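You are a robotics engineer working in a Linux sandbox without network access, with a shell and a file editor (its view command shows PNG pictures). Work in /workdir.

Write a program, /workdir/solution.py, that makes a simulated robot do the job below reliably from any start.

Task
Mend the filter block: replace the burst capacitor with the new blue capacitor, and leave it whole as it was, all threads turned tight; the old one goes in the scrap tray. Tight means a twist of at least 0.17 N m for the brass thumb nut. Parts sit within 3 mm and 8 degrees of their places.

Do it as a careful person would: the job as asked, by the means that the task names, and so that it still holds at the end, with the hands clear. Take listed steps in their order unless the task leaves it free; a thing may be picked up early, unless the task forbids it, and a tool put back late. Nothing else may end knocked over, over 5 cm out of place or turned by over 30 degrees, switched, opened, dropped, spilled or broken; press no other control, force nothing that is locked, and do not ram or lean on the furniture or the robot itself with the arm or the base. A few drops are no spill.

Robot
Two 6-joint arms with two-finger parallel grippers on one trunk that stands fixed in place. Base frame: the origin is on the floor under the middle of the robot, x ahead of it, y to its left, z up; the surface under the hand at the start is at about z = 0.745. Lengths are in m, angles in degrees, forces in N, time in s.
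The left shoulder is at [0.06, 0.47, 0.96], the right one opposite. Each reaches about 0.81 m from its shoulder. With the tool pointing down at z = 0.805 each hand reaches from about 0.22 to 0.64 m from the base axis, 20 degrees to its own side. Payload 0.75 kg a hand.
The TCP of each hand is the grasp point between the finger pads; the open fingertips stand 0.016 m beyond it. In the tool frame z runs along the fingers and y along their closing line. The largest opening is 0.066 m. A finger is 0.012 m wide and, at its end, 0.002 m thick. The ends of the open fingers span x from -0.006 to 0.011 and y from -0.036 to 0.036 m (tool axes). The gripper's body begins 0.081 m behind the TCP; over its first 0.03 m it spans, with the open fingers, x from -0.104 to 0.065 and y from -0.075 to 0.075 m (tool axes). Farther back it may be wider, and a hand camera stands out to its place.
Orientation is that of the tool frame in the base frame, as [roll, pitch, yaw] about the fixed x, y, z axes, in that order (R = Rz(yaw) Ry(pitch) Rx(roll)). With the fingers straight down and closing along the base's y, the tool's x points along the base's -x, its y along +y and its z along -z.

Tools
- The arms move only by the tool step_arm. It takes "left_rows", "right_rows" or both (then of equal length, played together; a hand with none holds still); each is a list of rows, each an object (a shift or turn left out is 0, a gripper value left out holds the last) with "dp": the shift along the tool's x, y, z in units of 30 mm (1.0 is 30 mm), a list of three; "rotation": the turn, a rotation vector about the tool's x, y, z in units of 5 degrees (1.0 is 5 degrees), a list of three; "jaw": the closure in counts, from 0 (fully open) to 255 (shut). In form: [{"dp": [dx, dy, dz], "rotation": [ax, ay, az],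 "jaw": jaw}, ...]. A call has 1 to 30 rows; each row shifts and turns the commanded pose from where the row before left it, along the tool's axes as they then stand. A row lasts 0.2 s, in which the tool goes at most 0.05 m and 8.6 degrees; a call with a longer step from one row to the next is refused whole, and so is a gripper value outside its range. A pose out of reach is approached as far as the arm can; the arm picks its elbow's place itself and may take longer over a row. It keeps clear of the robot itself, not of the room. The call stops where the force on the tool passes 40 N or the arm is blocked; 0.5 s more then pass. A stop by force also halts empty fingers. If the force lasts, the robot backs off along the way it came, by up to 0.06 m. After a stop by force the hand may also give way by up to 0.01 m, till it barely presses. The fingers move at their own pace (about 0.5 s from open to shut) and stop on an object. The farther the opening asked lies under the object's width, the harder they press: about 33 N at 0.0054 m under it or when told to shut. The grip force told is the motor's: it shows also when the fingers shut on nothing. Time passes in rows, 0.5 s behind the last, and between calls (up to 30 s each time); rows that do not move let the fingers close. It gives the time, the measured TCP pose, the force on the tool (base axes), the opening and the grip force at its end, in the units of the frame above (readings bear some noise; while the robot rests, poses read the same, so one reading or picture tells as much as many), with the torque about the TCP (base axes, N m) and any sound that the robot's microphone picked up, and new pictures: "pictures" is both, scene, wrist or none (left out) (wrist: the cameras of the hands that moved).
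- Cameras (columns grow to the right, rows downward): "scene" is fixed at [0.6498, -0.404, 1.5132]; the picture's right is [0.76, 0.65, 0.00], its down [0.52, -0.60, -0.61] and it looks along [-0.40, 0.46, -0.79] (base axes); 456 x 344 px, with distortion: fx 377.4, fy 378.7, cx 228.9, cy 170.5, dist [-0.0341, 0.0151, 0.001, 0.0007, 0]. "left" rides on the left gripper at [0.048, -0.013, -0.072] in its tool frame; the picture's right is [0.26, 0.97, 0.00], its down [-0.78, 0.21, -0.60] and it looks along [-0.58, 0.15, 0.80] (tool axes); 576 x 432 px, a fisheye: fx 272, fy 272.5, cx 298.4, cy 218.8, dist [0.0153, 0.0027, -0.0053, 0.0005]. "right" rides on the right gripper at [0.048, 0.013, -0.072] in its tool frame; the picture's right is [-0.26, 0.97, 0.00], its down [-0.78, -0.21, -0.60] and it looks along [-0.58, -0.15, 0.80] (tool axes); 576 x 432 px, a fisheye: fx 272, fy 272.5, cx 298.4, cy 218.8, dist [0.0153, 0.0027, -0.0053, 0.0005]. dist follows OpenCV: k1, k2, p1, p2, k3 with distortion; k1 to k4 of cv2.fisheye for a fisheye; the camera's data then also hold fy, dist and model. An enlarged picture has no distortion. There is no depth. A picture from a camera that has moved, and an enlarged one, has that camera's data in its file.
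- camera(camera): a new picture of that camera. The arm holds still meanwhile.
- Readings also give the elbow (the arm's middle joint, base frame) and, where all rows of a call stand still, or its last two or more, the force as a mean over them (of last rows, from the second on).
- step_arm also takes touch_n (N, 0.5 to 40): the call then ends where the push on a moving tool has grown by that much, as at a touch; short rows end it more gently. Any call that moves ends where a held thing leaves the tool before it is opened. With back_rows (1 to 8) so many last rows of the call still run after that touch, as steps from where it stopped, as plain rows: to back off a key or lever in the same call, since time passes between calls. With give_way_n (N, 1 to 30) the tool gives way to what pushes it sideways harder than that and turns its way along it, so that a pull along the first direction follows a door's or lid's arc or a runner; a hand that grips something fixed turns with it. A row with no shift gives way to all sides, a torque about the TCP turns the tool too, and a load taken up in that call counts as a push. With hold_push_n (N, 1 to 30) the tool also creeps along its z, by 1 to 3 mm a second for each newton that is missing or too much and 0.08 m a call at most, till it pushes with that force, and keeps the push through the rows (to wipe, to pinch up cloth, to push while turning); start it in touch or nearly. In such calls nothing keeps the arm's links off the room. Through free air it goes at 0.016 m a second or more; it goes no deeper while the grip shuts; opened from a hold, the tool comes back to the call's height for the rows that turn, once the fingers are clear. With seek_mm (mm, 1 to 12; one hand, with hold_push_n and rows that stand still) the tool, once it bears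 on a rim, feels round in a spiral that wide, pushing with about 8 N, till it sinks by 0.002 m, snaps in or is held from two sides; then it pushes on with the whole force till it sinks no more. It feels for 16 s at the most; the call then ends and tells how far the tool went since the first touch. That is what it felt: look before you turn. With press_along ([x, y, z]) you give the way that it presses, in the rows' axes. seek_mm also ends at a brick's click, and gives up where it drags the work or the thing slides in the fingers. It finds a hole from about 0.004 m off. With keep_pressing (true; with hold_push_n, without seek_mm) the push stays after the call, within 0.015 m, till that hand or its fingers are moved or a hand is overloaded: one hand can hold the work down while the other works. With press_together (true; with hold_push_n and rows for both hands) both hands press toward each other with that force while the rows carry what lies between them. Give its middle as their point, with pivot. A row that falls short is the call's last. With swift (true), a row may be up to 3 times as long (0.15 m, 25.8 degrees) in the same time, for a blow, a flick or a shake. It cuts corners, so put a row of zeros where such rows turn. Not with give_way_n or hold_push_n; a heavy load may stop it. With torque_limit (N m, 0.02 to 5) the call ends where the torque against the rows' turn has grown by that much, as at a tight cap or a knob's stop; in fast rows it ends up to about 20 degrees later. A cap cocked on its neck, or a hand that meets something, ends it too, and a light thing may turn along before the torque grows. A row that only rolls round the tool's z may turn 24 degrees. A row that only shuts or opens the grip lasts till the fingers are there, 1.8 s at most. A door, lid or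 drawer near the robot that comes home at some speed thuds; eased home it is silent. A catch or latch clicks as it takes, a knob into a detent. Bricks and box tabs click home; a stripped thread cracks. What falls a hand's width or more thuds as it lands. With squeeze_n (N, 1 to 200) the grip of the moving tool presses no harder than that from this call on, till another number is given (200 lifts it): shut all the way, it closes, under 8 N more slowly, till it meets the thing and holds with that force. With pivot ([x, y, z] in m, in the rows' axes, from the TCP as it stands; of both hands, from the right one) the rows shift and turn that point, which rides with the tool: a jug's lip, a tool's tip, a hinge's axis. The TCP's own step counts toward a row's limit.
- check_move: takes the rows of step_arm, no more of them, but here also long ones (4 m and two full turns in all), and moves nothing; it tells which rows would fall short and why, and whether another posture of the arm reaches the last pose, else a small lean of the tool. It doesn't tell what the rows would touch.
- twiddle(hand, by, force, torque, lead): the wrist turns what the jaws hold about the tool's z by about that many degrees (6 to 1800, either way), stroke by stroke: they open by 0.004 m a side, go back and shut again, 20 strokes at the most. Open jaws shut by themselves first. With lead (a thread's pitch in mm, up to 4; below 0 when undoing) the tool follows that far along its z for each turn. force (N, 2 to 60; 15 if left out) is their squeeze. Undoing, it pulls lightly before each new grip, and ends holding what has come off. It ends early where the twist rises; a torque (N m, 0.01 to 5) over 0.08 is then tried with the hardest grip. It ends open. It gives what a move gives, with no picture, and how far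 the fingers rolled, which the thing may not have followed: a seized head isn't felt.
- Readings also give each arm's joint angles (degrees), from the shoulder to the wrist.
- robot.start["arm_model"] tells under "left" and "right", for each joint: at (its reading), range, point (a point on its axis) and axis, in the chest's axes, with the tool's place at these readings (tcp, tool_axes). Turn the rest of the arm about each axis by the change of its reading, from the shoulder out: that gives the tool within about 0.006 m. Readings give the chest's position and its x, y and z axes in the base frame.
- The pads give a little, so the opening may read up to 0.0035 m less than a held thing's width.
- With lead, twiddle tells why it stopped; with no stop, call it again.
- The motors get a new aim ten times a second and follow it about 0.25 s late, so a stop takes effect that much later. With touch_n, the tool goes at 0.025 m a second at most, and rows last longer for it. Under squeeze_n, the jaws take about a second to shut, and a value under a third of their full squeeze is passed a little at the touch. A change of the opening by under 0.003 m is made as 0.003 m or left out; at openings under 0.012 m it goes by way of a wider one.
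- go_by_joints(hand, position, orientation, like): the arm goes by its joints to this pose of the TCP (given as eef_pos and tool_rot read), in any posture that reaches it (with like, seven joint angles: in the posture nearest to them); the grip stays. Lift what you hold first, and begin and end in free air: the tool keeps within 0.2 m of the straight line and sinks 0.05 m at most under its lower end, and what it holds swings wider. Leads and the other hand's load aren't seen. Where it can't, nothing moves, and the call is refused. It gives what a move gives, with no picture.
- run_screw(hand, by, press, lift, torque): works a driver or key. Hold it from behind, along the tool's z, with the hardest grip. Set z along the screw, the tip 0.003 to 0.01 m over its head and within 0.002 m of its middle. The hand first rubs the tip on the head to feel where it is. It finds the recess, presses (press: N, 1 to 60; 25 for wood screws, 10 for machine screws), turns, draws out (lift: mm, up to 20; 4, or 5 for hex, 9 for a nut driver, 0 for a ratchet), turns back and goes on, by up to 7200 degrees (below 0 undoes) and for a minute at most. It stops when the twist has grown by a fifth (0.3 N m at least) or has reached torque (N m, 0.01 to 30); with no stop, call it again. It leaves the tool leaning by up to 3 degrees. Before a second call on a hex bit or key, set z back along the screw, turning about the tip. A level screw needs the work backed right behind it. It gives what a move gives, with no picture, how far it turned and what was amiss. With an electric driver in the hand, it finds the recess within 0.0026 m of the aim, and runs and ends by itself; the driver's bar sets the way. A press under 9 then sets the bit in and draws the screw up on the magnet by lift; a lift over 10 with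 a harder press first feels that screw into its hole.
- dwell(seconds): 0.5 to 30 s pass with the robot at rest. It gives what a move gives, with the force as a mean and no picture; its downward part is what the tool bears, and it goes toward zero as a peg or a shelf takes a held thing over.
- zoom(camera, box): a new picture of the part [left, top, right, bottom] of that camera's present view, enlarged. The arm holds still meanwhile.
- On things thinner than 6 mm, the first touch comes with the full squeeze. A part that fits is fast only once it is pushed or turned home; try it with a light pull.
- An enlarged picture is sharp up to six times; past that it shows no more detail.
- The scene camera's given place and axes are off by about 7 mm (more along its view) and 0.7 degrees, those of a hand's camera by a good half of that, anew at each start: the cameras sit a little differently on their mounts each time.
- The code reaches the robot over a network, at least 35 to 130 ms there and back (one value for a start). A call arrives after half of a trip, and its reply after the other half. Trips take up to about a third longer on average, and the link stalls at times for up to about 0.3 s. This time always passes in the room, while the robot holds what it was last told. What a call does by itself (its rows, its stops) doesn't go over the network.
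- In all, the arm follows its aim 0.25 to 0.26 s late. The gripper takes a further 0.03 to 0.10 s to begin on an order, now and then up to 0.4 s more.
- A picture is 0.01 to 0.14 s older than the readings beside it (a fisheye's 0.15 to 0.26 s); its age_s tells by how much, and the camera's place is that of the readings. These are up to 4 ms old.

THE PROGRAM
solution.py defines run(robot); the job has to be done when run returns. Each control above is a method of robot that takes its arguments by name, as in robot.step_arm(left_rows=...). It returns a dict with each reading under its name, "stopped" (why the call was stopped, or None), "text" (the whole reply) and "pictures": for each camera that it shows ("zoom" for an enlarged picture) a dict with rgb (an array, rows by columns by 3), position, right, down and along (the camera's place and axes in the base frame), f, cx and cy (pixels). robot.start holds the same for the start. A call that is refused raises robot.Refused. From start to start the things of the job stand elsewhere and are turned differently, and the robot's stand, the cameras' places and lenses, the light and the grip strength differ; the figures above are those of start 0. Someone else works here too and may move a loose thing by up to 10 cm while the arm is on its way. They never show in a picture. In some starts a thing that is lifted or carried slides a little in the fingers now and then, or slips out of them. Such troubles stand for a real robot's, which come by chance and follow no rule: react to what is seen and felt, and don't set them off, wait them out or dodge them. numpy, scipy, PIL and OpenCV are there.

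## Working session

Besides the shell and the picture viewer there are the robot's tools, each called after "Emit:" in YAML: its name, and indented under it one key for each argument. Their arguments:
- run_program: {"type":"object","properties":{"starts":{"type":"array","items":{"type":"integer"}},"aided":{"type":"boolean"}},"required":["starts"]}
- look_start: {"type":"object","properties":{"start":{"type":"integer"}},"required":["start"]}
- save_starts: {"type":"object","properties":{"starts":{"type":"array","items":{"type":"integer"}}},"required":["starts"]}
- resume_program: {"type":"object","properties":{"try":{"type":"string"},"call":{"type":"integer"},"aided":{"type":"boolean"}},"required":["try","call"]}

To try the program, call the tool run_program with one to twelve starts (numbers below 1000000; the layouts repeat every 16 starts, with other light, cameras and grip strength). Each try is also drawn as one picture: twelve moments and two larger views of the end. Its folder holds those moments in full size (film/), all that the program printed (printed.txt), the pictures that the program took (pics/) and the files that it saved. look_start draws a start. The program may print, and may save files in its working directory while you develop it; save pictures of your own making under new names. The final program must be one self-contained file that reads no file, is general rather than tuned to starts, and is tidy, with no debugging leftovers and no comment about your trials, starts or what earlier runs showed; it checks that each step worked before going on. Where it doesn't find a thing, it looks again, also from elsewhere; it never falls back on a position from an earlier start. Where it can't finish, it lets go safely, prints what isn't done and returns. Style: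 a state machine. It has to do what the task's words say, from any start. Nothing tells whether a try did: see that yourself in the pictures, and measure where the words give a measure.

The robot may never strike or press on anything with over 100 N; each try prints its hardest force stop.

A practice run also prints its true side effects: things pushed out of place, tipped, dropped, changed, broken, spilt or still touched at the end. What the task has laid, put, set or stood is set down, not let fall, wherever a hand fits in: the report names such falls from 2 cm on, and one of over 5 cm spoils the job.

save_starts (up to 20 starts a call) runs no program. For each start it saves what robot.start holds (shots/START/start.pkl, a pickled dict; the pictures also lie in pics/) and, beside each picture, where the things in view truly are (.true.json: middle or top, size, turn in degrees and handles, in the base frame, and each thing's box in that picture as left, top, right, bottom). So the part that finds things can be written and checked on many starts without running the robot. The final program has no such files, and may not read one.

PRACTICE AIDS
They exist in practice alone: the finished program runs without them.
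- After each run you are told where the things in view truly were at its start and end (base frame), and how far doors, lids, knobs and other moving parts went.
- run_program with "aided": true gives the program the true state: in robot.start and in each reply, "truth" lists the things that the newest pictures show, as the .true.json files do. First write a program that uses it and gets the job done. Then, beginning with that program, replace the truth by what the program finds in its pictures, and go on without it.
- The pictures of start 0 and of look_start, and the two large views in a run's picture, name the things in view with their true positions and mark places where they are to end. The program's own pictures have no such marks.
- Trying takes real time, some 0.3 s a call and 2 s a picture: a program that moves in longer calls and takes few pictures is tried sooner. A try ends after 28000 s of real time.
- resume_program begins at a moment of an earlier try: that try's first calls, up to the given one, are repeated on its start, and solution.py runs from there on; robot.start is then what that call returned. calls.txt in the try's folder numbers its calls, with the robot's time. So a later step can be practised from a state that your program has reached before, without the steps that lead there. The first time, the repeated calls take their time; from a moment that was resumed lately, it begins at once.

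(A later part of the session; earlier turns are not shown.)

```bash
cd /workdir; ls runs/060_start421; sed -n 1,400p src/60_job.py
```

```text
calls.txt
cases.pkl
film
film.png
fits.pkl
log.pkl
pics
pics.pkl
printed.txt
snap_0.pkl
snap_100.pkl
snap_109.pkl
snap_131.pkl
snap_134.pkl
snap_154.pkl
snap_158.pkl
snap_189.pkl
snap_221.pkl
snap_267.pkl
snap_339.pkl
snap_360.pkl
snap_422.pkl
snap_49.pkl
snap_57.pkl
snap_637.pkl
snap_8.pkl
solution.py
trace.txt
# ---------------------------------------------------------------- the job

STROKE = 2 * MAX_ROLL
TIGHT, TIGHT_ENOUGH = 0.33, 0.27    # N m as read, for the 0.17 that is asked for; the second if the grip slips
MEETING = (340, 0, 1000)            # where the hands meet, from the floor under the robot
TRIES = 8                           # for each state and part


class Job(Bench):
    """The states of the job.  Each gives the next one, and may be entered again after trouble."""

    def __init__(self, robot):
        super().__init__(robot)
        self.part = None                    # the one that is being worked on
        self.old = self.slot = self.interrupted = None
        self.scrapped = False

    def run(self):
        state, troubles = self.find_the_block, Counter()
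        while state is not None:
            try:
                state = state()
            except SETBACKS as trouble:
                print(f'{state.__name__}: {trouble}')
                troubles[state, self.part] += 1
                self.interrupted = self.interrupted if state == self.recover else state
                state = self.recover if troubles[state, self.part] < TRIES else self.give_up

    # getting one's bearings

    def find_the_block(self):
        for picture in self.first_pictures():
            block = find_block(picture)
            if block is not None:
                self.link.origin = self.link.origin @ shift(*block[:2, 3]) @ spin(heading(block))
                self.arms = [Arm(self.link, arm.name) for arm in self.arms]
                return self.get_ready
        raise Trouble('the filter block is nowhere to be seen')

    def first_pictures(self):
        yield Picture(self.link.start['pictures']['scene'], self.link.origin)
        for arm in self.arms:
            self.cross(arm, arm.home)
        yield Picture(self.link.call('camera', camera='scene')['pictures']['scene'], self.link.origin)
        for arm, x in itertools.product(self.arms, (330, 430)):
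            self.travel(arm, arm.eased(downward((x, arm.side * 90, 190))))
            yield arm.picture()

    def get_ready(self):
        """Set both hand cameras right, and see that the new capacitor and the tray are there."""
        for arm, part in zip(self.arms, (self.new, self.tray)):
            for x, y, z in ((-30, 170, 110), (-10, 130, 90), (-60, 210, 130)):
                self.travel(arm, arm.eased(downward((x, arm.side * y, z))), OPEN)
                if not arm.calibrated:
                    arm.calibrate()
                picture = self.look(arm)
                if arm.calibrated and arm.sightings:
                    break
            else:
                raise Trouble(f'the {arm.name} camera cannot be set right')
            self.recognise(part, picture)
        for part in (self.tray, self.new):
            if part.lost:
                self.find(part)
        self.part = self.nuts[0]
        return self.undo_nut

    # working a nut on its stud

    def nut_grip(self, arm, nut, yaw):
        return arm.eased(nut.home @ shift(z=nut.height) @ spin(yaw) @ nut.grips()[0], MAX_SPAN)

    def reach_round(self, nut, sense):
        """Set the open fingers round the nut, wound back for a stroke in this sense; gives the arm."""
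        arm = self.nearest(nut.home @ nut.grips()[0])
        for height in (30, 16):
            self.travel(arm, arm.eased(shift(z=height) @ self.nut_grip(arm, nut, 0), MAX_SPAN), nut.opening)
            self.look(arm, True)
        arm.roll(arm.roll_left(-sense))
        self.enclose(arm, nut, self.nut_grip(arm, nut, heading(arm.pose) - 180), 14)
        return arm

    def regrip(self, arm, nut, sense, force):
        """Take a fresh hold of the nut, with the wrist wound back for a stroke in this sense."""
        if arm.gap < nut.opening - 5:
            arm.grip(nut.opening)
            arm.settle(self.nut_grip(arm, nut, heading(arm.pose) - 180), 2.0, 2.5, 2)
            if arm.roll(arm.roll_left(-sense), torque_limit=0.3):
                raise Trouble(f'the fingers met something beside the {nut.name}')
            arm.settle(self.nut_grip(arm, nut, heading(arm.pose) - 180), 1.3, 2.5, 2)
        self.take(arm, nut, force)

    def comes_off(self, arm, nut):
        """Pull lightly at the gripped nut, and keep it in the hand if its thread does not hold it."""
        start = arm.pose[2, 3]
        for force in (6, 9):
            arm.rise(start + nut.lift - arm.pose[2, 3], 2, touch_n=force)
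            if arm.pose[2, 3] > start + 8:
                nut.arm, nut.held, nut.seated, nut.cocked = arm, inv(nut.grips()[0]), False, False
                return True
        return False

    def turn_home(self, arm, nut):
        """Turn the gripped nut on, step by step, till it is tight or the grip slips; gives the highest
        twist that it bore at rest.  A stop on torque would not do, as the wrist then springs back."""
        most = 0.0
        for _ in range(28):
            arm.roll(2.5)
            nut.turns -= 2.5 / 360
            twists = [arm.twist]
            while len(twists) < 3 and np.mean(twists) > max(most, TIGHT_ENOUGH):
                self.link.call('dwell', seconds=0.5)
                twists.append(arm.twist)
            most = max(most, np.mean(twists))
            if most > TIGHT or (most > TIGHT_ENOUGH and twists[-1] < most / 2) or arm.gap < nut.width - 3:
                break
        return most

    # opening the block

    def undo_nut(self):
        """The nut resists again at the end of its thread, so the strokes near there are slow."""
        nut = self.part
        arm = self.reach_round(nut, -1)
        for _ in range(12):
            self.regrip(arm, nut, -1, FULL_GRIP)
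            start, rise = arm.joints[5], min(THREAD - nut.height, PITCH * STROKE / 360)
            last, stiff = (nut.turns + STROKE / 360) * PITCH > THREAD, nut.tight or nut.cocked
            stopped = arm.roll(-STROKE, rise, 8 if last else 23.5, torque_limit=0.8 if stiff else 0.15)
            nut.turns, nut.tight = nut.turns + abs(arm.joints[5] - start) / 360, False
            if (stopped or last) and self.comes_off(arm, nut):
                return self.seat_nut if self.new.seated else self.put_aside
        raise Trouble(f'the {nut.name} does not come off')

    def put_aside(self):
        """Lay a nut or the cover on the board; the nuts keep off the places that suit the cover."""
        part = self.part
        if part is self.cover and part.seated:
            self.find(self.new)     # it may have been moved to where the cover is to go
        kept = [solid.moved(spot) for arm in self.arms if part is not self.cover
                for spot in self.free_spots(self.cover, [arm]) for solid in self.cover.solids]
        spots = [spot for arm in ([part.arm] if part.arm else self.arms) for spot in self.free_spots(part, [arm], kept)]
        self.set_down(part, self.hold(part, spots))
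        self.part = next((part for part in (*self.nuts, self.cover) if part.seated), None)
        if self.part is None:
            return self.inspect
        return self.put_aside if self.part is self.cover else self.undo_nut

    def inspect(self):
        """Tell the burst capacitor from the sound ones, and which way the red ends point."""
        for x, z in ((15, 55), (30, 70), (0, 80)):
            picture = self.survey(downward((x, 0, z)))
            blues = [np.nanmedian(colours(picture, 'blue', level_grid(-12, 12, y - 6, y + 6, SLOT_Z + 10, 1)))
                     for y in SLOTS]
            reds = [[np.nanmedian(colours(picture, 'red', level_grid(x - 1, x + 1, y - 6, y + 6, SLOT_Z + 10, 1)))
                     for x in (-18, 18)] for y in SLOTS]
            order = np.argsort(blues)
            forward = [reds[k][1] - reds[k][0] for k in order[1:]]
            if picture.spread < 2 and blues[order[1]] - blues[order[0]] > 0.2 and forward[0] * forward[1] > 0.04:
                for part in self.fitted:
                    part.colour, part.pose = 'blue', part.home @ spin(180 * (forward[0] < 0))
                self.part = self.old = self.fitted[order[0]]
                self.old.name, self.old.colour, self.slot = 'burst capacitor', 'yellow', self.old.pose
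                return self.scrap_old
        raise Trouble('no burst capacitor can be made out')

    # the exchange

    def tray_goals(self):
        return [self.tray.pose @ shift(x, y, 11 + 19 * math.sin(math.radians(abs(tilt)))) @ spin(yaw) @ spin(tilt, Y)
                for tilt in range(-30, 31, 10) for yaw in range(0, 360, 30)
                for x, y in ((0, 0), (-13, -23), (-13, 23), (13, -23), (13, 23))]

    def tray_view(self):
        return downward(self.tray.pose[:3, 3] + (-10, 0, 150))

    def scrap_old(self):
        old, tray = self.old, self.tray
        for _ in range(3):
            self.hold(old, self.tray_goals())
            arm, expected = old.arm, tray.pose
            self.travel(arm, arm.eased(self.tray_view(), MAX_SPAN))
            if not self.recognise(tray, self.look(arm)):
                self.find(tray)
            elif distance(tray.pose, expected) < 15:
                break
        self.set_down(old, self.hold(old, self.tray_goals()))
        return self.check_tray

    def check_tray(self):
        old, tray = self.old, self.tray
        picture = self.survey(self.tray_view())
        if not self.recognise(tray, picture):
            picture = self.find(tray)
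        yellow = colours(picture, 'yellow', apply(tray.pose, level_grid(-38, 38, -48, 48, 11, 2)))
        if (yellow > np.nanmedian(yellow) + 0.08).sum() < 60:
            self.find(old)
            if (abs(apply(inv(tray.pose), old.pose[:3, 3])) > (45, 55, 20)).any():
                raise Trouble(f'the {old.name} is not in the {tray.name}')
        self.scrapped, self.part = True, self.new
        return self.seat_new

    def seat_new(self):
        new = self.new
        self.link.heard = ''
        goal = self.insert(new, new.alike(self.slot), 21, 11, 3)
        for force in (15, 24):
            if 'snap' not in self.link.heard:
                high = new.place[2, 3] - goal[2, 3]
                if high > 5:
                    new.arm.settle(shift(z=high) @ goal @ inv(new.held), 1.2, tries=3)
                new.arm.press(force)
        if not (self.regard(new) or 'snap' in self.link.heard) or new.place[2, 3] > goal[2, 3] + 3.5:
            raise Trouble(f'the {new.name} does not snap into its clips')
        self.release(new)
        new.seat(self.slot)
        self.part = self.cover
        return self.seat_cover

    # closing the block

    def seat_cover(self):
        cover = self.cover
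        self.hold(cover, [cover.home])
        if cover.arm.gap > cover.width + 1.5:
            raise Trouble(f'the {cover.name} is askew in the fingers')
        self.insert(cover, [cover.home], 24, 3, 5)
        cover.arm.press(4)
        self.release(cover)
        pictures = (self.survey(downward((x, 0, z))) for x, z in ((0, 80), (-25, 100), (20, 65)))
        if not any(picture.spread < 2 and self.recognise(cover, picture) for picture in pictures):
            self.lose(cover)
        if cover.lost or max(distance(cover.pose, cover.home), cover.pose[2, 3]) > 3:
            raise Trouble(f'the {cover.name} does not sit on the block')
        cover.seat(shift(*cover.pose[:2, 3]) @ spin(heading(cover.pose)))
        self.part = self.nuts[0]
        return self.seat_nut

    def seat_nut(self):
        nut = self.part
        self.insert(nut, nut.alike(nut.home @ shift(z=THREAD)), 13, 3.2, 3)
        if nut.place[2, 3] < THREAD - 1.5:      # the right way up, it stops at the start of its thread
            nut.upside_down = True
            raise Trouble(f'the {nut.name} is upside down')
        self.release(nut)
        nut.seat(nut.home)
        nut.turns = THREAD / PITCH
        return self.tighten_nut

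    def turn_nut(self):
        """Turn a nut over by passing it to the other hand, which faces the first."""
        nut, giver = self.part, self.part.arm
        taker = next(arm for arm in self.arms if arm is not giver)
        meeting = inv(self.link.origin) @ shift(*MEETING) @ spin(-90 * giver.side, X)
        self.travel(giver, giver.least_wound([meeting @ spin(yaw) @ inv(nut.held) for yaw in range(0, 360, 90)]))
        try:
            self.take_over(taker, nut)
        finally:
            empty = taker if nut.arm is giver else giver
            empty.grip(nut.opening)
            empty.go(empty.pose @ shift(z=-70), 10)
        return self.seat_nut

    def take_over(self, arm, nut):
        """Close in, look by look, on a nut that the other hand holds out, and grip it."""
        grip = nut.grips()[0] @ shift(-2)
        seen = arm.least_wound([nut.place @ nut.OVER @ spin(yaw) @ grip for yaw in (-90, 90)]) @ inv(grip)
        self.cross(arm, seen @ grip @ shift(-30, 0, -90), OPEN)
        for doubt, back in ((70, 45), (10, 20), (6, 8), (6, 0)):
            fit = self.sight_face(arm, seen @ shift(z=10.7), doubt)
            if fit.share > 0.5:
                seen = fit.pose @ shift(z=-10.7)
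            elif back > 10:
                raise Trouble(f'the {nut.name} cannot be made out in the other hand')
            arm.settle(seen @ grip @ shift(z=-back), 1.2, 1.2, 4)
        if abs(arm.grip(0, FULL_GRIP) - nut.width) > 3:
            raise Trouble(f'the fingers did not close on the {nut.name}')
        nut.arm, nut.held, nut.upside_down = arm, inv(arm.pose) @ seen, False

    def sight_face(self, arm, face, doubt):
        """The best fit of a nut's face that is held out to a hand, up to doubt from where it is expected."""
        picture = arm.close_up(face, 26 + doubt)
        fits = []
        for measure in ('yellow', 'light'):     # its face may glare
            rim = circle((0, 0, 0), 12.6, measure).outline(apply(inv(face), picture.camera[:3, 3]), slant=-0.1)
            spots = likely_poses(picture, [(measure, -8, 8, -8, 8)], (-doubt, doubt, -doubt, doubt), 0, (0,), 3, face)
            fits += [Fit(picture, lambda eye: rim, guess, (8, 8, 8, 2, 2, 0))
                     for guess in (face, *(at for score, at in spots if score > 0.05))]
        return max(fits, key=lambda fit: fit.share)

    def tighten_nut(self):
        """Run the nut down with a light grip that slips when it bears, then turn it tight with a hard one."""
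        nut = self.part
        arm = self.reach_round(nut, 1)
        while True:
            self.regrip(arm, nut, 1, LIGHT_GRIP)
            start, drop = arm.joints[5], min(nut.height, PITCH * STROKE / 360)
            bears = arm.roll(STROKE, -drop, torque_limit=0.1)
            nut.turns -= abs(arm.joints[5] - start) / 360
            if bears or nut.turns < -1.5:
                self.regrip(arm, nut, 1, FULL_GRIP)
                if self.turn_home(arm, nut) > TIGHT_ENOUGH:
                    break
                if nut.turns < -4.5:
                    nut.turns = THREAD / PITCH if self.comes_off(arm, nut) else 0.0
                    raise Trouble(f'the {nut.name} does not get tight')
        if nut.turns > 1.5:
            nut.cocked = True
            raise Trouble(f'the {nut.name} binds before it is down')
        nut.tight = True
        arm.grip(nut.opening)
        arm.rise(30)
        self.part = next((nut for nut in self.nuts if not nut.tight), None)
        return self.finish if self.part is None else self.seat_nut

    # trouble and the end

    def back_off(self):
        """Note what has left the fingers, and get the hands up into free air."""
        self.link.call('dwell', seconds=1.0)
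        for arm in self.arms:
            if self.load(arm) is not None:
                with suppress(Trouble):
                    self.check_grip(self.load(arm))
            if arm.pose[2, 3] < SAFE_Z - 5:
                if self.load(arm) is None and arm.gap > 8:
                    arm.grip(min(arm.gap + 10, OPEN))
                arm.rise(SAFE_Z - arm.pose[2, 3], 5)

    def recover(self):
        """Take the job up again where things now stand."""
        self.back_off()
        part, closing = self.part, self.new.seated
        if part in self.nuts and part.lost:
            self.find(part)
        if part in self.nuts and part.upside_down and part.arm is not None:
            return self.turn_nut
        if self.interrupted in (self.seat_new, self.seat_cover, self.seat_nut) and part.arm is not None:
            self.lay_down(part, [part.arm])     # a fresh grip may serve better
        if part in self.nuts:
            if part.arm is None and distance(part.pose, part.home) < 4:
                part.seat(part.home)
                return self.tighten_nut if closing and not part.cocked else self.undo_nut
            return self.seat_nut if closing else self.put_aside
        if part is not None and part is self.old:
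            return self.check_tray if part.lost else self.scrap_old
        return self.interrupted

    def give_up(self):
        """Lay down what is in the hands, and tell what is left to do."""
        with suppress(*SETBACKS):
            self.back_off()
        for part in self.parts:
            with suppress(*SETBACKS):
                if part.arm is not None:
                    self.lay_down(part, [part.arm])
            with suppress(*SETBACKS):
                if part.arm is not None:
                    part.arm.sink(part.place[2, 3] - TABLE_Z + 10, touch_n=7)
                    self.release(part)
        for done, task in ((self.scrapped, 'the burst capacitor is not in the scrap tray'),
                           (self.new.seated, 'the new capacitor is not in its clips'),
                           (self.cover.seated, 'the cover is not on the block'),
                           *((nut.tight, f'the {nut.name} is not tight') for nut in self.nuts)):
            if not done:
                print(f'Not done: {task}')
        return self.finish

    def finish(self):
        for arm in self.arms:
            with suppress(*SETBACKS):
                self.cross(arm, arm.home)


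def run(robot):
    Job(robot).run()
```

```bash
cd /workdir; cat src/40_arm.py; cat dev/tc.sh; cat dev/devtail.py
```

```text
# ---------------------------------------------------------------- the arms

FRICTION = np.array([0.25, 0.72, 0.28, 0.05, 0.13, 0.15])   # how far each joint trails its aim
EASY_SPAN, MAX_SPAN = 588.0, 597.0                          # from the shoulder to the wrist
TRUNK = 235.0                                               # the wrist keeps so far from the robot's axis
LIGHT_GRIP, FULL_GRIP = 15, 200                             # N
MAX_ROLL, MAX_LEAN = 160.0, 42.0                            # of the last joint, and of the tool from plumb


def closure(gap):
    return int(round(255 * (1 - gap / OPEN)))


class Link:
    """The robot, with its newest readings."""

    def __init__(self, robot):
        self.robot, self.start, self.readings = robot, robot.start, robot.start
        self.origin = shift(z=BLOCK_HEIGHT)
        self.heard = ''

    def call(self, name, **arguments):
        try:
            reply = getattr(self.robot, name)(**arguments)
        except self.robot.Refused as refusal:
            raise Trouble(f'{name} was refused: {refusal}') from None
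        if 'left_eef_pos' in reply:
            self.readings = reply
        self.heard += str(reply.get('heard', ''))
        return reply


class Arm:
    """One arm.  Its poses are true ones: the readings, put right by what the camera last saw."""

    def __init__(self, link, name):
        self.link, self.name = link, name
        self.side = 1 if name == 'left' else -1
        model = link.start['arm_model'][name]
        chest = inv(link.origin) @ shift(*1000 * np.array(link.start['chest position']))
        self.chest, self.used = chest[:3, 3], [0, 1, 3, 4, 5, 6]
        self.zero = np.array(model['at'])[self.used]
        self.axes = np.array(model['axis'])[self.used] @ chest[:3, :3].T
        self.axes /= norm(self.axes, axis=1)[:, None]
        self.points = apply(chest, 1000 * np.array(model['point'])[self.used])
        self.tool_at_zero = chest @ from_axes(model['tool_axes'], 1000 * np.array(model['tcp']))
        self.wrist = apply(inv(self.tool_at_zero), self.points[4])
        self.roll_sense = np.sign(self.axes[5] @ self.tool_at_zero[:3, 2])
        self.lens = Picture(link.start['pictures'][name], link.origin)
        self.told_mount = inv(self.read_pose(link.start)) @ self.lens.camera
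        self.mount, self.mounts = self.told_mount, [camera_mount(self.lens, self.gap, self.told_mount)]
        self.home = inv(link.origin) @ downward((290, self.side * 390, BLOCK_HEIGHT + 150))
        self.calibrated, self.sightings = False, []
        self.error = np.zeros(6)
        self.lead = np.zeros(6)

    # readings

    def reading(self, key):
        return np.array(self.link.readings[f'{self.name}_{key}'])

    def read_pose(self, readings):
        turn = Rotation.from_euler('xyz', readings[f'{self.name}_tool_rot'], degrees=True).as_matrix()
        return inv(self.link.origin) @ pose(turn, 1000 * np.array(readings[f'{self.name}_eef_pos']))

    @property
    def pose(self):
        return displaced(self.read_pose(self.link.readings), self.error)

    @property
    def joints(self):
        return self.reading('joint angles')[self.used]

    @property
    def gap(self):
        return 1000 * float(self.reading('finger_gap'))

    @property
    def twist(self):
        """The torque (N m) with which the hand turns what it holds, clockwise from behind."""
        return -float(self.reading('wrist_torque') @ (self.link.origin @ self.read_pose(self.link.readings))[:3, 2])

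    # kinematics

    def forward(self, joints):
        """The tool's pose at these joint angles, and how it changes with each of them."""
        m, axes, points = np.eye(4), [], []
        for axis, point, angle in zip(self.axes, self.points, joints - self.zero):
            axes.append(m[:3, :3] @ axis)
            points.append(apply(m, point))
            turn = rot(axis * angle)
            m = m @ pose(turn, point - turn @ point)
        m = m @ self.tool_at_zero
        return m, np.c_[np.radians(np.cross(axes, m[:3, 3] - np.array(points))), axes].T

    def inverse(self, target, joints):
        for _ in range(25):
            now, slope = self.forward(joints)
            miss = difference(target, now)
            if norm(miss) < 0.01:
                return joints
            step = np.linalg.solve(slope, miss)
            joints = joints + step / max(1.0, abs(step).max() / 15)
        raise Trouble(f'the {self.name} hand cannot reach its goal')

    def span(self, target):
        return norm(apply(displaced(target, -self.error), self.wrist) - self.points[1])

    def wrist_joints(self, target):
        """The angles of the last two joints at a pose: the wrist's bend and its roll."""
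        outward = apply(target, self.wrist) - self.points[1]
        upper, fore, span = norm(self.points[2] - self.points[1]), norm(self.points[4] - self.points[2]), norm(outward)
        dip = math.degrees(math.acos(min((fore ** 2 + span ** 2 - upper ** 2) / (2 * fore * span), 1)))
        side = np.cross(UP, outward)
        x, y, z = rot(dip * side / norm(side)) @ outward @ target[:3, :3] / span
        return math.degrees(math.acos(z)), self.roll_sense * math.degrees(math.atan2(y, -x))

    def least_wound(self, targets):
        return min(targets, key=lambda target: abs(self.wrist_joints(target)[1]))

    def eased(self, target, span=EASY_SPAN):
        """The pose, leant toward the shoulder as far as the arm needs to reach it."""
        axis = np.cross(UP, self.points[1] - target[:3, 3])
        for angle in np.arange(0, 45, 0.5):
            leant = pose(rot(angle * axis / norm(axis)) @ target[:3, :3], target[:3, 3])
            if self.span(leant) <= span:
                return leant
        raise Trouble(f'the {self.name} hand cannot reach its goal')

    # moves

    def step(self, rows, **options):
        """Play rows; gives the reason if they were stopped."""
        for first in range(0, len(rows), 30):
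            stopped = self.link.call('step_arm', **{f'{self.name}_rows': rows[first:first + 30]}, **options)['stopped']
            if stopped:
                self.lead = np.zeros(6)
                return stopped
        return None

    def play(self, path, jaw=None, rest=0, **options):
        """Go through these joint angles, a row each, with each aim led by the joint's friction."""
        start = before = self.joints
        lead, rows = self.lead, []
        aim = self.forward(before + lead)[0]
        for joints in path:
            moves = abs(joints - before) > 0.02
            lead = np.where(moves, np.sign(joints - before) * FRICTION, lead)
            before, new_aim = np.where(moves, joints, before), self.forward(joints + lead)[0]
            step = inv(aim) @ new_aim
            rows.append({'dp': list(step[:3, 3] / 30), 'rotation': list(rotvec(step) / 5)})
            aim = new_aim
        rows += [{'dp': [0, 0, 0]} for _ in range(rest)]
        if jaw is not None:
            rows[0]['jaw'] = closure(jaw)
        stopped = self.step(rows, **options)
        if stopped:
            return stopped
        moved = self.joints - start
        plain = (abs(moved) > 0.15) & (len(path) <= 2)
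        self.lead = np.where(plain, np.sign(moved) * FRICTION, lead)
        return None

    def path(self, target, step):
        """Joint angles along the straight way to a pose."""
        joints = self.joints
        start = self.forward(joints)[0]
        way = difference(displaced(target, -self.error), self.read_pose(self.link.readings))
        end = rot(way[3:]) @ start[:3, :3]
        axis = np.cross(start[:3, 2], end[:, 2])
        tilt = axis * math.degrees(math.atan2(norm(axis), start[:3, 2] @ end[:, 2])) / (norm(axis) + 1e-12)
        wound = self.roll_sense * (self.wrist_joints(target)[1] - joints[5])
        roll = wound + wrap(heading(start[:3, :3].T @ rot(-tilt) @ end) - wound)
        count = math.ceil(max(norm(way[:3]) / step, (abs(roll) + norm(tilt)) / 7.0, 1e-6))
        path = []
        for part in np.arange(1, count + 1) / count:
            turn = rot(part * tilt) @ start[:3, :3] @ rot(part * roll * UP)
            joints = self.inverse(pose(turn, start[:3, 3] + part * way[:3]), joints)
            path.append(joints)
        return path

    def move(self, target, step=30.0, **options):
        """Go straight to a pose; gives the reason if the move was stopped."""
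        return self.play(self.path(target, step), **options)

    def go(self, target, step=30.0, **options):
        """Go straight to a pose through free air."""
        stopped = self.move(target, step, **options)
        if stopped:
            raise Trouble(f'the {self.name} hand was stopped: {stopped}')

    def settle(self, target, within, height=2.5, tries=5):
        """Creep up on a pose.  The big joints move in jerks, so the wrist does as much as it can."""
        weights = 1 / np.array([within, within, height, 1.6 * within, 1.6 * within, 1.1 * within])
        for _ in range(tries):
            miss = difference(target, self.pose) * weights
            if max(norm(miss[:2]), abs(miss[2]), norm(miss[3:5]), abs(miss[5])) < 1:
                return
            joints = self.joints
            slope = self.forward(joints)[1] * weights[:, None]
            options = []
            for big in ((), (0,), (2,), (1,), (0, 2), (0, 1), (1, 2), (0, 1, 2)):
                free, step = [*big, 3, 4, 5], np.zeros(6)
                step[free] = 0.9 * np.linalg.lstsq(slope[:, free], miss, rcond=None)[0]
                take_up = abs(np.sign(step) * FRICTION - self.lead) * abs(np.sign(step)) * norm(slope[:3], axis=0)
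                options.append((norm(slope @ step - miss) ** 2 + norm(0.08 * take_up) ** 2 + 0.4 * len(big), step))
            step = min(options, key=lambda option: option[0])[1]
            if abs(step).max() > 3:
                self.go(target, 8, rest=1)
            else:
                self.play([joints + step / 2, joints + step], rest=1)

    def sink(self, depth, step=2.0, **options):
        """Go straight down from where the hand is."""
        return self.move(shift(z=-depth) @ self.pose, step, **options)

    def rise(self, height, step=10.0, **options):
        return self.move(self.eased(shift(z=height) @ self.pose, MAX_SPAN), step, **options)

    def press(self, force, seek=None):
        """Push down with a force, feeling round for a hole if seek is given, and go slack again."""
        options = {} if seek is None else {'seek_mm': seek}
        self.step([{'dp': [0, 0, 0]}] * (2 if seek else 10), hold_push_n=force, press_along=list(-self.pose[2, :3]),
                  **options)
        self.lead = np.zeros(6)
        self.slacken(-1)

    def slacken(self, sense):
        """End a pull (sense 1) or a push by a touch stop, which puts the aim back to where the hand is."""
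        self.move(shift(z=8 * sense) @ self.pose, 1, touch_n=0.5)

    def roll(self, angle, rise=0.0, step=23.5, **options):
        """Turn the tool about its own axis, clockwise from behind, while it moves up by rise."""
        count = max(1, math.ceil(abs(angle) / step))
        rows = [{'dp': [0, 0, -rise / 30 / count], 'rotation': [0, 0, angle / count / 5]} for _ in range(count)]
        return self.step(rows, **options)

    def roll_left(self, sense):
        """The roll that takes the last joint to the end of its travel, clockwise for sense 1."""
        return sense * MAX_ROLL - self.roll_sense * self.joints[5]

    def grip(self, gap, force=None):
        options = {} if force is None else {'squeeze_n': force}
        self.step([{'jaw': closure(gap)}], **options)
        return self.gap

    # pictures

    def picture(self, around=None):
        """A picture from the hand's camera, enlarged to these points if they are given."""
        if around is None:
            data = self.link.call('camera', camera=self.name)['pictures'][self.name]
        else:
            at = self.lens.project(apply(inv(self.pose @ self.mount), around))
            size = np.array(self.lens.rgb.shape[1::-1])
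            half = np.clip(np.ptp(at, axis=0).max() / 2 + 10, 48, 170)
            middle = ((at.min(0) + at.max(0)) / 2).clip(half, size - half)
            box = [int(v) for v in (*(middle - half), *(middle + half))]
            data = self.link.call('zoom', camera=self.name, box=box)['pictures']['zoom']
        picture = Picture(data, self.link.origin)
        picture.read_tool = picture.camera @ inv(self.told_mount)
        picture.arm, picture.gap = self, self.gap
        self.place_camera(picture)
        return picture

    def close_up(self, at, radius):
        """A picture of what lies so far round a pose, just as fine as the edge models are."""
        picture = self.picture(apply(at, circle((0, 0, 0), radius, None).points))
        picture.reduce(max(1, round(picture.focal[0] / norm(picture.camera[:3, 3] - at[:3, 3]) / 2.6)))
        return picture

    def place_camera(self, picture):
        picture.tool = displaced(picture.read_tool, self.error)
        picture.camera = picture.tool @ self.mount

    def calibrate(self):
        """Find from the open fingertips how the camera sits on the hand.  Two pictures have to agree."""
        picture = self.picture(apply(self.pose, finger_edges(self.gap).points))
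        mount = camera_mount(picture, self.gap, self.told_mount)
        if mount is not None:
            self.calibrated = any(other is not None and norm((mount - other)[:3, 3]) < 1.5 for other in self.mounts)
            self.mount = mount
            self.mounts.append(mount)

    def correct(self, picture, block):
        """Put the readings right, given where the block was seen."""
        self.error = difference(inv(block) @ picture.tool, picture.read_tool)
        self.place_camera(picture)
        self.sightings.insert(0, (picture.tool, picture.spread, self.error))

    def recall(self, target):
        """The readings' error changes with the posture: take up the one that was best seen near a pose."""
        def doubt(sighting):
            return norm(difference(target, sighting[0]) * [1, 1, 1, 0.6, 0.6, 0.6]) + 50 * sighting[1]
        if self.sightings:
            self.error = min(self.sightings, key=doubt)[2]


#!/bin/bash
# tc.sh run first last [width]: trace lines of these calls
cd /workdir; awk -v a=$2 -v b=$3 '{ if (match($0, /^ +(look |regard )?#[0-9]+/)) { s=substr($0,RSTART,RLENGTH); sub(/.*#/,"",s); n=s+0 } if (n>=a && n<=b) print }' runs/$1/trace.txt | sed 's/np.float64//g; s/  */ /g; s/\[ /[/g; s/ play\// /; s/ change \[[^]]*\]//; s/ t=[0-9]*//; s/stopped in row/STOP/' | cut -c1-${4:-170}

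# ================= dev only
import pickle as _pk, time as _tm, sys as _sys, types as _ty, traceback as _tb, builtins as _bi
np.set_printoptions(precision=2, suppress=True, linewidth=200)
LOG = []; FITS = []; PICS = []; BASE = 0; _OUT = open('trace.txt', 'w')
def note(*a): _bi.print(*a, file=_OUT, flush=True)
def print(*a): _bi.print(*a); note('>>', *a)
_call = Link.call
def _logged(self, name, **k):
    o = _call(self, name, **k); LOG.append((name, '', k, o))
    h = 'left' if 'left_rows' in k else 'right' if 'right_rows' in k else None
    if h and JOB:
        a = [a for a in JOB[0].arms if a.name == h][0]; P = a.pose
        opts = {n: v for n, v in k.items() if 'rows' not in n}
        snd = [l for l in o['text'].split('\n') if any(w in l.lower() for w in ('sound', 'heard', 'click', 'thud', 'crack', 'micro'))]
        note(f"  #{BASE + len(LOG)} t={o['time']:.0f} {h[0]} {_sys._getframe(2).f_code.co_name}/{_who()} n={len(k[h + '_rows'])} {' '.join(f'{n[:5]}={v}' for n, v in opts.items() if n != 'press_along')} p={P[:3,3].round(1)} tilt={np.degrees(P[:2,2]).round(1)} j={a.joints[5]:.0f} sp={a.span(P):.0f} F={o[h+'_ft_force']} tw={a.twist:.2f} gap={a.gap:.1f} {str(o['stopped'] or '')[-60:] if 'hold' in str(opts) else str(o['stopped'] or '')[:17]} {o.get('heard', '')}")
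    return o
def _who():
    f = _sys._getframe(2)
    while f and not isinstance(f.f_locals.get('self'), Bench): f = f.f_back
    return f.f_code.co_name if f else ''
Link.call = _logged
JOB = []
_init = Fit.__init__
def _fit(self, picture, *a, **k):
    _init(self, picture, *a, **k)
    self.n = len(LOG) - 1
    if hasattr(self, 'edges'): FITS.append((len(LOG) - 1, _who(), picture.project(apply(inv(picture.camera) @ self.pose, self.edges.points)).astype(np.float32), self.good, self.share, self.spread))
Fit.__init__ = _fit
def _best():
    c = [f for f in FITS if f[0] == len(LOG) - 1 and f[1] == _sys._getframe(1).f_code.co_name[1:]]
    return f'share {max(f[4] for f in c):.2f} of {len(c)}' if c else 'no fit'
ORG = [None]
def _rel(o):
    for x in o.get('truth', []):
        if x['name'] == 'filter block' and 'centre' in x: ORG[0] = 1000 * np.array(x['centre']) - [28, 0, -25]
    return JOB[0].link.origin[:3, 3] if ORG[0] is None else ORG[0]
def _list(o, words):
    org = _rel(o)
    return ' '.join(f"<{x['name'][:7]} {(1000 * np.array(x['centre']) - org).round().astype(int).tolist()} {x.get('yaw')} {x.get('tilt')}>" for x in o.get('truth', []) if any(w in x['name'] for w in words.split(',')) and 'centre' in x and not ('blue' in x['name'] and abs(abs(1000 * x['centre'][1] - org[1]) - 38) < 2 and abs(x['centre'][2] - .797) < .0015))
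def truth(word):
    for n, t, k, o in LOG[::-1]:
        if o.get('pictures'): return _list(o, word)
def _word(p): return {'Nut': 'nut', 'Cover': 'cover', 'Tray': 'tray'}.get(type(p).__name__, 'burst' if 'burst' in p.name else 'blue cap')
import io as _io
CASES = []
class _Slim(_pk.Pickler):
    def persistent_id(s, o):
        if isinstance(o, np.ndarray) and o.size > 20000: return o.shape
        if JOB and o is JOB[0].link.robot: return 'robot'
def _case(kind, *args):
    _mod(); f = _io.BytesIO(); _Slim(f).dump((JOB[0], args)); CASES.append((kind, len(LOG), f.getvalue()))
_l0 = Bench.look
def _look(self, arm, *a):
    _case('look', arm, *a); p = _l0(self, arm, *a); PICS.append((len(LOG) - 1, p.camera, p.tool, p.gap)); note(f'    look #{BASE + len(LOG)} {_best()} spread {p.spread:.2f} err {arm.error}'); return p
Bench.look = _look
_r0 = Bench.recognise
def _recognise(self, part, picture):
    _case('recognise', part, picture.camera, picture.tool, picture.gap, picture.spread); ok = _r0(self, part, picture); note(f'    recognise {part.name} {ok} {_best()}', '' if part.pose is None else f'{part.pose[:3,3]} yaw {heading(part.pose):.0f} lean {lean(part.pose):.1f}', truth(_word(part))); return ok
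Bench.recognise = _recognise
_x0 = Bench.examine
def _examine(self, part, arm, at):
    _case('examine', part, arm, at); t = _tm.process_time(); ok = _x0(self, part, arm, at)
    note(f'    examine #{BASE + len(LOG)} {part.name} at {at[:3,3].round()} {ok} {_best()} {_tm.process_time() - t:.0f}s', f'{apply(part.pose, part.middle)} axis {part.pose[:3, 0 if isinstance(part, Capacitor) else 2]}' if ok else '', truth(_word(part))); return ok
Bench.examine = _examine
_g0 = Bench.regard
def _regard(self, part):
    _case('regard', part); b = part.held; ok = _g0(self, part); PICS.append((len(LOG) - 1, part.arm.pose @ part.arm.mount, part.arm.pose, part.arm.gap))
    note(f'    regard #{BASE + len(LOG)} {part.name} {ok} {_best()} held {part.held[:3,3]} change {difference(part.held, b)} place {part.place[:3,3]}', truth(_word(part))); return ok
Bench.regard = _regard
def _mod():
    if getattr(_sys.modules.get(__name__), 'Job', None) is Job: return
    m = _ty.ModuleType(__name__); m.__dict__.update(globals()); _sys.modules[__name__] = m
def snap(name):
    _mod(); job = JOB[0]; link = job.link
    r, link.robot = link.robot, None
    try: _pk.dump(job, open(f'snap_{BASE + len(LOG)}.pkl', 'wb'))
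    finally: link.robot = r
    note(f'== {name} at call {BASE + len(LOG)}')
def restore(robot, run, base):
    global BASE
    import glob
    BASE = base; _mod()
    job = _pk.load(open(sorted(glob.glob(f'/workdir/runs/{run}*/snap_{base}.pkl'), key=len)[0], 'rb'))
    job.link.robot = robot; JOB[:] = [job]; job.link.readings = robot.start if "left_eef_pos" in robot.start else job.link.readings
    return job
def dump():
    _pk.dump(CASES, open('cases.pkl', 'wb'))
    _pk.dump(LOG, open('log.pkl', 'wb')); _pk.dump(FITS, open('fits.pkl', 'wb')); _pk.dump(PICS, open('pics.pkl', 'wb'))
def _wrap_state(name):
    f = getattr(Job, name)
    def g(self): snap(name); return f(self)
    g.__name__ = name; setattr(Job, name, g)
for _n in ('get_ready undo_nut put_aside inspect scrap_old check_tray seat_new seat_cover seat_nut turn_nut tighten_nut recover give_up finish').split():
    if hasattr(Job, _n): _wrap_state(_n)
def run(robot):
    t = _tm.time()
    try:
        JOB[:] = [Job(robot)]; JOB[0].run()
    except Exception:
        note(_tb.format_exc()); raise
    finally:
        dump(); note('real', _tm.time() - t, 'cpu', _tm.process_time())
def tr(word): return _list(JOB[0].link.call('camera', camera='scene'), word)
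def resume(robot, run, base, f):
    J = restore(robot, run, base)
    try: f(J)
    except Exception: note(_tb.format_exc())
    finally: dump()
```

```bash
cd /workdir; dev/tc.sh 060_start421 240 268 190; echo; dev/tc.sh 060_start421 422 500 190; cat runs/060_start421/printed.txt
```

```text
 #240 l line_up n=3 p=[-1.6 64.9 33.1] tilt=[0.4 -0.1] j=10 sp=420 F=[0.4, 1.6, 0.3] tw=0.02 gap=22.0 
 #241 l line_up n=3 p=[-0.6 63.7 35.2] tilt=[0.3 -0.1] j=10 sp=422 F=[-2.8, 2.0, -0.7] tw=0.05 gap=22.0 
 look #242 share 0.96 of 1 spread 0.53 err [2.74 4.82 0. 1.54 0.83 0.77]
 regard #243 left nut True share 0.79 of 1 held [0.37 0.18 16.54] place [-0.76 63.88 18.56] <brass t [-1, 64, 24] 173.0 1> <brass t [-78, -31, -56] 174.0 0>
 #244 l insert n=20 touch=4 p=[2.6 60.6 29. ] tilt=[1.2 -0.7] j=10 sp=421 F=[-1.1, 0.4, 3.2] tw=-0.02 gap=22.0 STOP 9 
 #245 l press/insert n=10 hold_=5 p=[3.3 60.4 29. ] tilt=[1.4 -0.9] j=10 sp=421 F=[-2.4, 1.2, 6.5] tw=0.03 gap=22.0 
 #246 l insert n=8 touch=0.5 p=[2.9 60.7 29.3] tilt=[1.2 -0.7] j=10 sp=422 F=[-0.8, 0.8, 0.0] tw=0.04 gap=22.0 STOP 1 
 #247 l press/insert n=2 hold_=5 seek_=3 p=[-2.5 53.8 29.1] tilt=[1.6 -1. ] j=11 sp=421 F=[0.3, 0.5, 9.3] tw=0.08 gap=22.0 
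 #248 l insert n=8 touch=0.5 p=[-2.6 53.9 29.3] tilt=[1.7 -1. ] j=11 sp=420 F=[0.6, -0.4, 2.6] tw=-0.02 gap=22.0 STOP 1 
 regard #249 left nut True share 0.71 of 31 held [0.43 0.18 16.47] place [-2.34 53.94 12.83] <brass t [-2, 54, 18] 173.0 2> <brass t [-78, -31, -56] 174.0 0>
 #250 l insert n=3 p=[-5.5 55.2 36.7] tilt=[0.6 -0.3] j=12 sp=423 F=[-0.3, 0.6, -3.2] tw=-0.00 gap=22.0 
 #251 l cross n=3 p=[-0.7 63.5 48.8] tilt=[0.5 -0.4] j=10 sp=424 F=[-0.5, -0.5, -1.9] tw=0.01 gap=22.0 
 look #252 share 0.97 of 1 spread 0.46 err [2.62 4.9 -0.34 1.58 0.87 0.78]
 regard #253 left nut True share 0.79 of 1 held [0.37 0.2 16.56] place [-0.93 63.7 31.8 ] <brass t [-1, 63, 37] 173.0 1> <brass t [-78, -31, -56] 174.0 0>
 #254 l line_up n=3 p=[1. 62.1 35.2] tilt=[0.3 -0.2] j=10 sp=424 F=[-1.6, 1.6, 1.3] tw=-0.00 gap=22.0 
 #255 l line_up n=3 p=[-1.1 63.9 34.8] tilt=[-0.3 0.3] j=10 sp=424 F=[-2.5, 1.4, 0.4] tw=0.00 gap=22.0 
 #256 l line_up n=3 p=[1.9 64.3 35.1] tilt=[0.4 0.4] j=11 sp=424 F=[-1.6, 1.2, 0.6] tw=-0.03 gap=22.0 
 #257 l line_up n=3 p=[0.3 63.9 35. ] tilt=[-0.1 0.3] j=10 sp=425 F=[-1.4, 0.4, 0.4] tw=0.03 gap=22.0 
 look #258 share 0.96 of 1 spread 0.47 err [2.48 4.73 0.03 1.58 0.82 0.79]
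 regard #259 left nut True share 0.77 of 1 held [0.39 0.19 16.53] place [-0.06 64.16 18.81] <brass t [0, 64, 24] 173.0 0> <brass t [-78, -31, -56] 174.0 0>
 #260 l insert n=20 touch=4 p=[1.7 62.5 28.6] tilt=[0.4 -0.1] j=10 sp=423 F=[-1.5, 0.3, 2.8] tw=-0.01 gap=22.0 STOP 10 
 #261 l press/insert n=10 hold_=5 p=[1.5 62.5 28.2] tilt=[0.4 -0.1] j=10 sp=423 F=[-1.2, 1.4, 4.4] tw=-0.00 gap=22.0 
 #262 l insert n=8 touch=0.5 p=[1.4 62.6 28.2] tilt=[0.4 -0.1] j=10 sp=423 F=[-1.6, 0.1, 2.3] tw=-0.01 gap=22.0 STOP 1 
 #263 l press/insert n=2 hold_=5 seek_=3 p=[0.8 63.7 23. ] tilt=[0.1 0.2] j=10 sp=422 F=[-0.6, 0.2, 5.0] tw=-0.01 gap=22.0 d from two sides; the commanded pose is now the measured one 
 #264 l insert n=8 touch=0.5 p=[0.7 63.7 23.1] tilt=[0. 0.3] j=10 sp=422 F=[-1.0, 1.2, -1.3] tw=0.02 gap=22.0 STOP 1 
 regard #265 left nut True share 0.76 of 1 held [0.37 0.21 16.54] place [0.49 64.14 6.6 ] <brass t [0, 64, 11] 173.0 0> <brass t [-79, -31, -56] 174.0 0>
 #266 l grip/release n=1 p=[1.2 63.3 23.1] tilt=[0.2 0.2] j=10 sp=422 F=[0.5, -0.6, 0.3] tw=0.00 gap=38.2 
 #267 l release n=5 p=[-0.5 64.7 44.3] tilt=[-0.2 0.5] j=10 sp=426 F=[-0.1, 0.3, -1.9] tw=-0.01 gap=38.2 
== tighten_nut at call 267
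 #268 l cross n=1 p=[-0.9 64.9 52.3] tilt=[-0.7 0.6] j=10 sp=429 F=[1.0, 0.7, -1.4] tw=0.00 gap=38.2 

 #422 l tighten_nut n=3 p=[-2.1 -61.9 43.6] tilt=[-1.5 0.3] j=145 sp=519 F=[-0.6, -0.2, -1.8] tw=-0.05 gap=37.8 
== finish at call 422
 #423 l cross n=1 p=[-1.6 -62.7 52.3] tilt=[-2.5 0.3] j=145 sp=520 F=[-0.6, 0.9, -3.2] tw=-0.01 gap=37.8 
 #424 l cross n=16 p=[-88.5 254.6 153. ] tilt=[1.1 -1.5] j=18 sp=310 F=[1.5, -1.2, 0.5] tw=0.02 gap=37.8 
 #425 r cross n=3 p=[-80.8 -521.5 145.1] tilt=[-1.1 -0.2] j=19 sp=320 F=[-1.7, -1.1, -0.4] tw=0.02 gap=65.9 
 #426 l cross n=14 p=[0.3 -59.3 35.9] tilt=[-0.9 1.4] j=50 sp=519 F=[-2.2, 4.5, 0.5] tw=-0.02 gap=37.8 
 look #427 share 0.97 of 1 spread 0.31 err [1.78 5.31 0.1 1.7 0.75 1.09]
 #428 l cross n=3 p=[2.4 -65.7 36.8] tilt=[0. 0.] j=51 sp=519 F=[3.0, -3.2, -0.6] tw=-0.02 gap=37.8 
 look #429 share 0.98 of 1 spread 0.30 err [1.68 5.5 -0.24 1.64 0.8 1.11]
 #430 l roll/reach_round n=5 p=[1.5 -67. 38.9] tilt=[0.6 -0.3] j=160 sp=518 F=[2.9, -3.9, -1.2] tw=-0.05 gap=37.8 
 #431 l enclose n=3 p=[-2.6 -62.5 32. ] tilt=[0.3 0.5] j=160 sp=513 F=[2.3, -3.9, -1.3] tw=-0.03 gap=37.8 
 #432 l enclose n=3 p=[-1.9 -63.4 32.2] tilt=[0.5 0.3] j=160 sp=513 F=[0.6, -1.9, -0.4] tw=0.03 gap=37.8 
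 #433 l enclose n=3 p=[0.2 -64.5 32.4] tilt=[1.1 -0. ] j=160 sp=513 F=[2.2, -3.1, -1.1] tw=0.08 gap=37.8 
 #434 l enclose n=6 touch=8 p=[0.7 -64.3 19.2] tilt=[0.4 -0.1] j=159 sp=513 F=[0.0, 0.5, 1.2] tw=0.03 gap=37.8 
 #436 l roll/ n=7 p=[0.4 -60.7 16.1] tilt=[-0.5 0.5] j=10 sp=513 F=[-0.8, -0.2, 1.8] tw=0.07 gap=37.8 
 #437 l grip/take n=1 squee=200 p=[-1. -62.8 16. ] tilt=[-0.3 0.3] j=10 sp=513 F=[-0.8, -1.1, 0.2] tw=0.09 gap=22.7 
 #438 l roll/ n=3 p=[-0.2 -63.3 16.2] tilt=[-0.2 0.1] j=23 sp=513 F=[0.7, -1.1, -0.3] tw=-0.13 gap=22.3 
 #440 l roll/ n=3 p=[-0.3 -63.4 16.2] tilt=[-0.1 0.1] j=38 sp=513 F=[-1.9, 1.5, -0.2] tw=-0.13 gap=22.0 
 #442 l roll/ n=3 p=[-0.3 -63.5 16.3] tilt=[-0.2 0.1] j=53 sp=513 F=[-0.8, 0.0, 0.2] tw=-0.07 gap=22.0 
 #446 l roll/ n=4 p=[-0.3 -63.3 16.2] tilt=[-0.3 0. ] j=35 sp=513 F=[-0.2, -0.2, 1.5] tw=0.11 gap=22.0 
 #449 l roll/ n=1 p=[-0.3 -63.2 16.2] tilt=[-0.3 0.1] j=32 sp=513 F=[-0.6, -1.1, 1.1] tw=0.13 gap=22.0 
 #452 l roll/ n=1 p=[-0.3 -63.2 16.2] tilt=[-0.3 0.2] j=30 sp=513 F=[0.4, -0.3, 0.9] tw=0.15 gap=22.0 
 #455 l roll/ n=1 p=[-0.2 -63.2 16.2] tilt=[-0.3 0.1] j=26 sp=513 F=[-0.2, -0.2, 0.6] tw=0.14 gap=22.0 
 #458 l roll/ n=1 p=[-0.2 -63.1 16.2] tilt=[-0.3 0.2] j=24 sp=513 F=[0.2, 0.1, 1.2] tw=0.15 gap=22.0 
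 #461 l roll/ n=1 p=[-0.2 -63.1 16.2] tilt=[-0.3 0.2] j=21 sp=513 F=[0.1, -1.4, 1.7] tw=0.18 gap=22.0 
 #464 l roll/ n=1 p=[-0.2 -63. 16.1] tilt=[-0.3 0.1] j=18 sp=513 F=[-0.2, -0.8, 1.1] tw=0.13 gap=22.0 
 #467 l roll/ n=1 p=[-0.2 -63. 16.1] tilt=[-0.4 0.2] j=15 sp=513 F=[-0.5, -1.0, 1.8] tw=0.20 gap=22.0 
 #470 l roll/ n=1 p=[-0.1 -62.9 16.1] tilt=[-0.3 0.2] j=12 sp=513 F=[-1.2, -1.0, 0.3] tw=0.20 gap=22.0 
 #473 l roll/ n=1 p=[-0.1 -62.9 16.1] tilt=[-0.3 0.2] j=9 sp=513 F=[-1.7, -0.5, 0.2] tw=0.19 gap=22.0 
 #476 l roll/ n=1 p=[-0.1 -62.9 16.1] tilt=[-0.3 0.3] j=6 sp=513 F=[-1.4, -1.3, 1.2] tw=0.23 gap=22.0 
 #479 l roll/ n=1 p=[-0.1 -62.8 16.1] tilt=[-0.4 0.3] j=3 sp=513 F=[-0.9, -1.4, 1.4] tw=0.26 gap=22.0 
 #482 l roll/ n=1 p=[-0.1 -62.8 16.1] tilt=[-0.4 0.3] j=-0 sp=513 F=[-1.9, -0.6, 0.8] tw=0.28 gap=22.0 
 #485 l roll/ n=1 p=[-0.1 -62.9 16.1] tilt=[-0.4 0.4] j=-3 sp=514 F=[-1.2, -0.2, 0.6] tw=0.27 gap=22.0 
 #488 l roll/ n=1 p=[-0.1 -62.9 16.1] tilt=[-0.3 0.4] j=-6 sp=514 F=[-1.4, -1.2, 2.6] tw=0.27 gap=22.0 
 #491 l roll/ n=1 p=[-0.1 -62.9 16.1] tilt=[-0.4 0.3] j=-9 sp=513 F=[-1.7, 0.3, 2.6] tw=0.24 gap=22.0 
 #494 l roll/ n=1 p=[-0.1 -62.8 16.1] tilt=[-0.4 0.4] j=-12 sp=514 F=[-1.4, -0.3, 1.0] tw=0.32 gap=22.3 
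 #497 l roll/ n=1 p=[-0.1 -62.8 16.1] tilt=[-0.4 0.4] j=-15 sp=514 F=[-1.2, -1.4, 0.0] tw=0.31 gap=22.3 
PROBE right nut 126.0 [(53.3, -0.06, 162.0), (35.2, 0.07, 143.0), (32.2, 0.09, 140.0), (29.3, 0.13, 138.0), (26.4, 0.12, 135.0), (23.5, 0.13, 132.0), (20.4, 0.13, 129.0), (17.5, 0.13, 126.0)
 #500 l roll/ n=3 p=[0.2 -63.2 16.1] tilt=[-0.3 0.3] j=-2 sp=514 F=[-0.6, 0.5, 2.8] tw=-0.22 gap=22.0 
```

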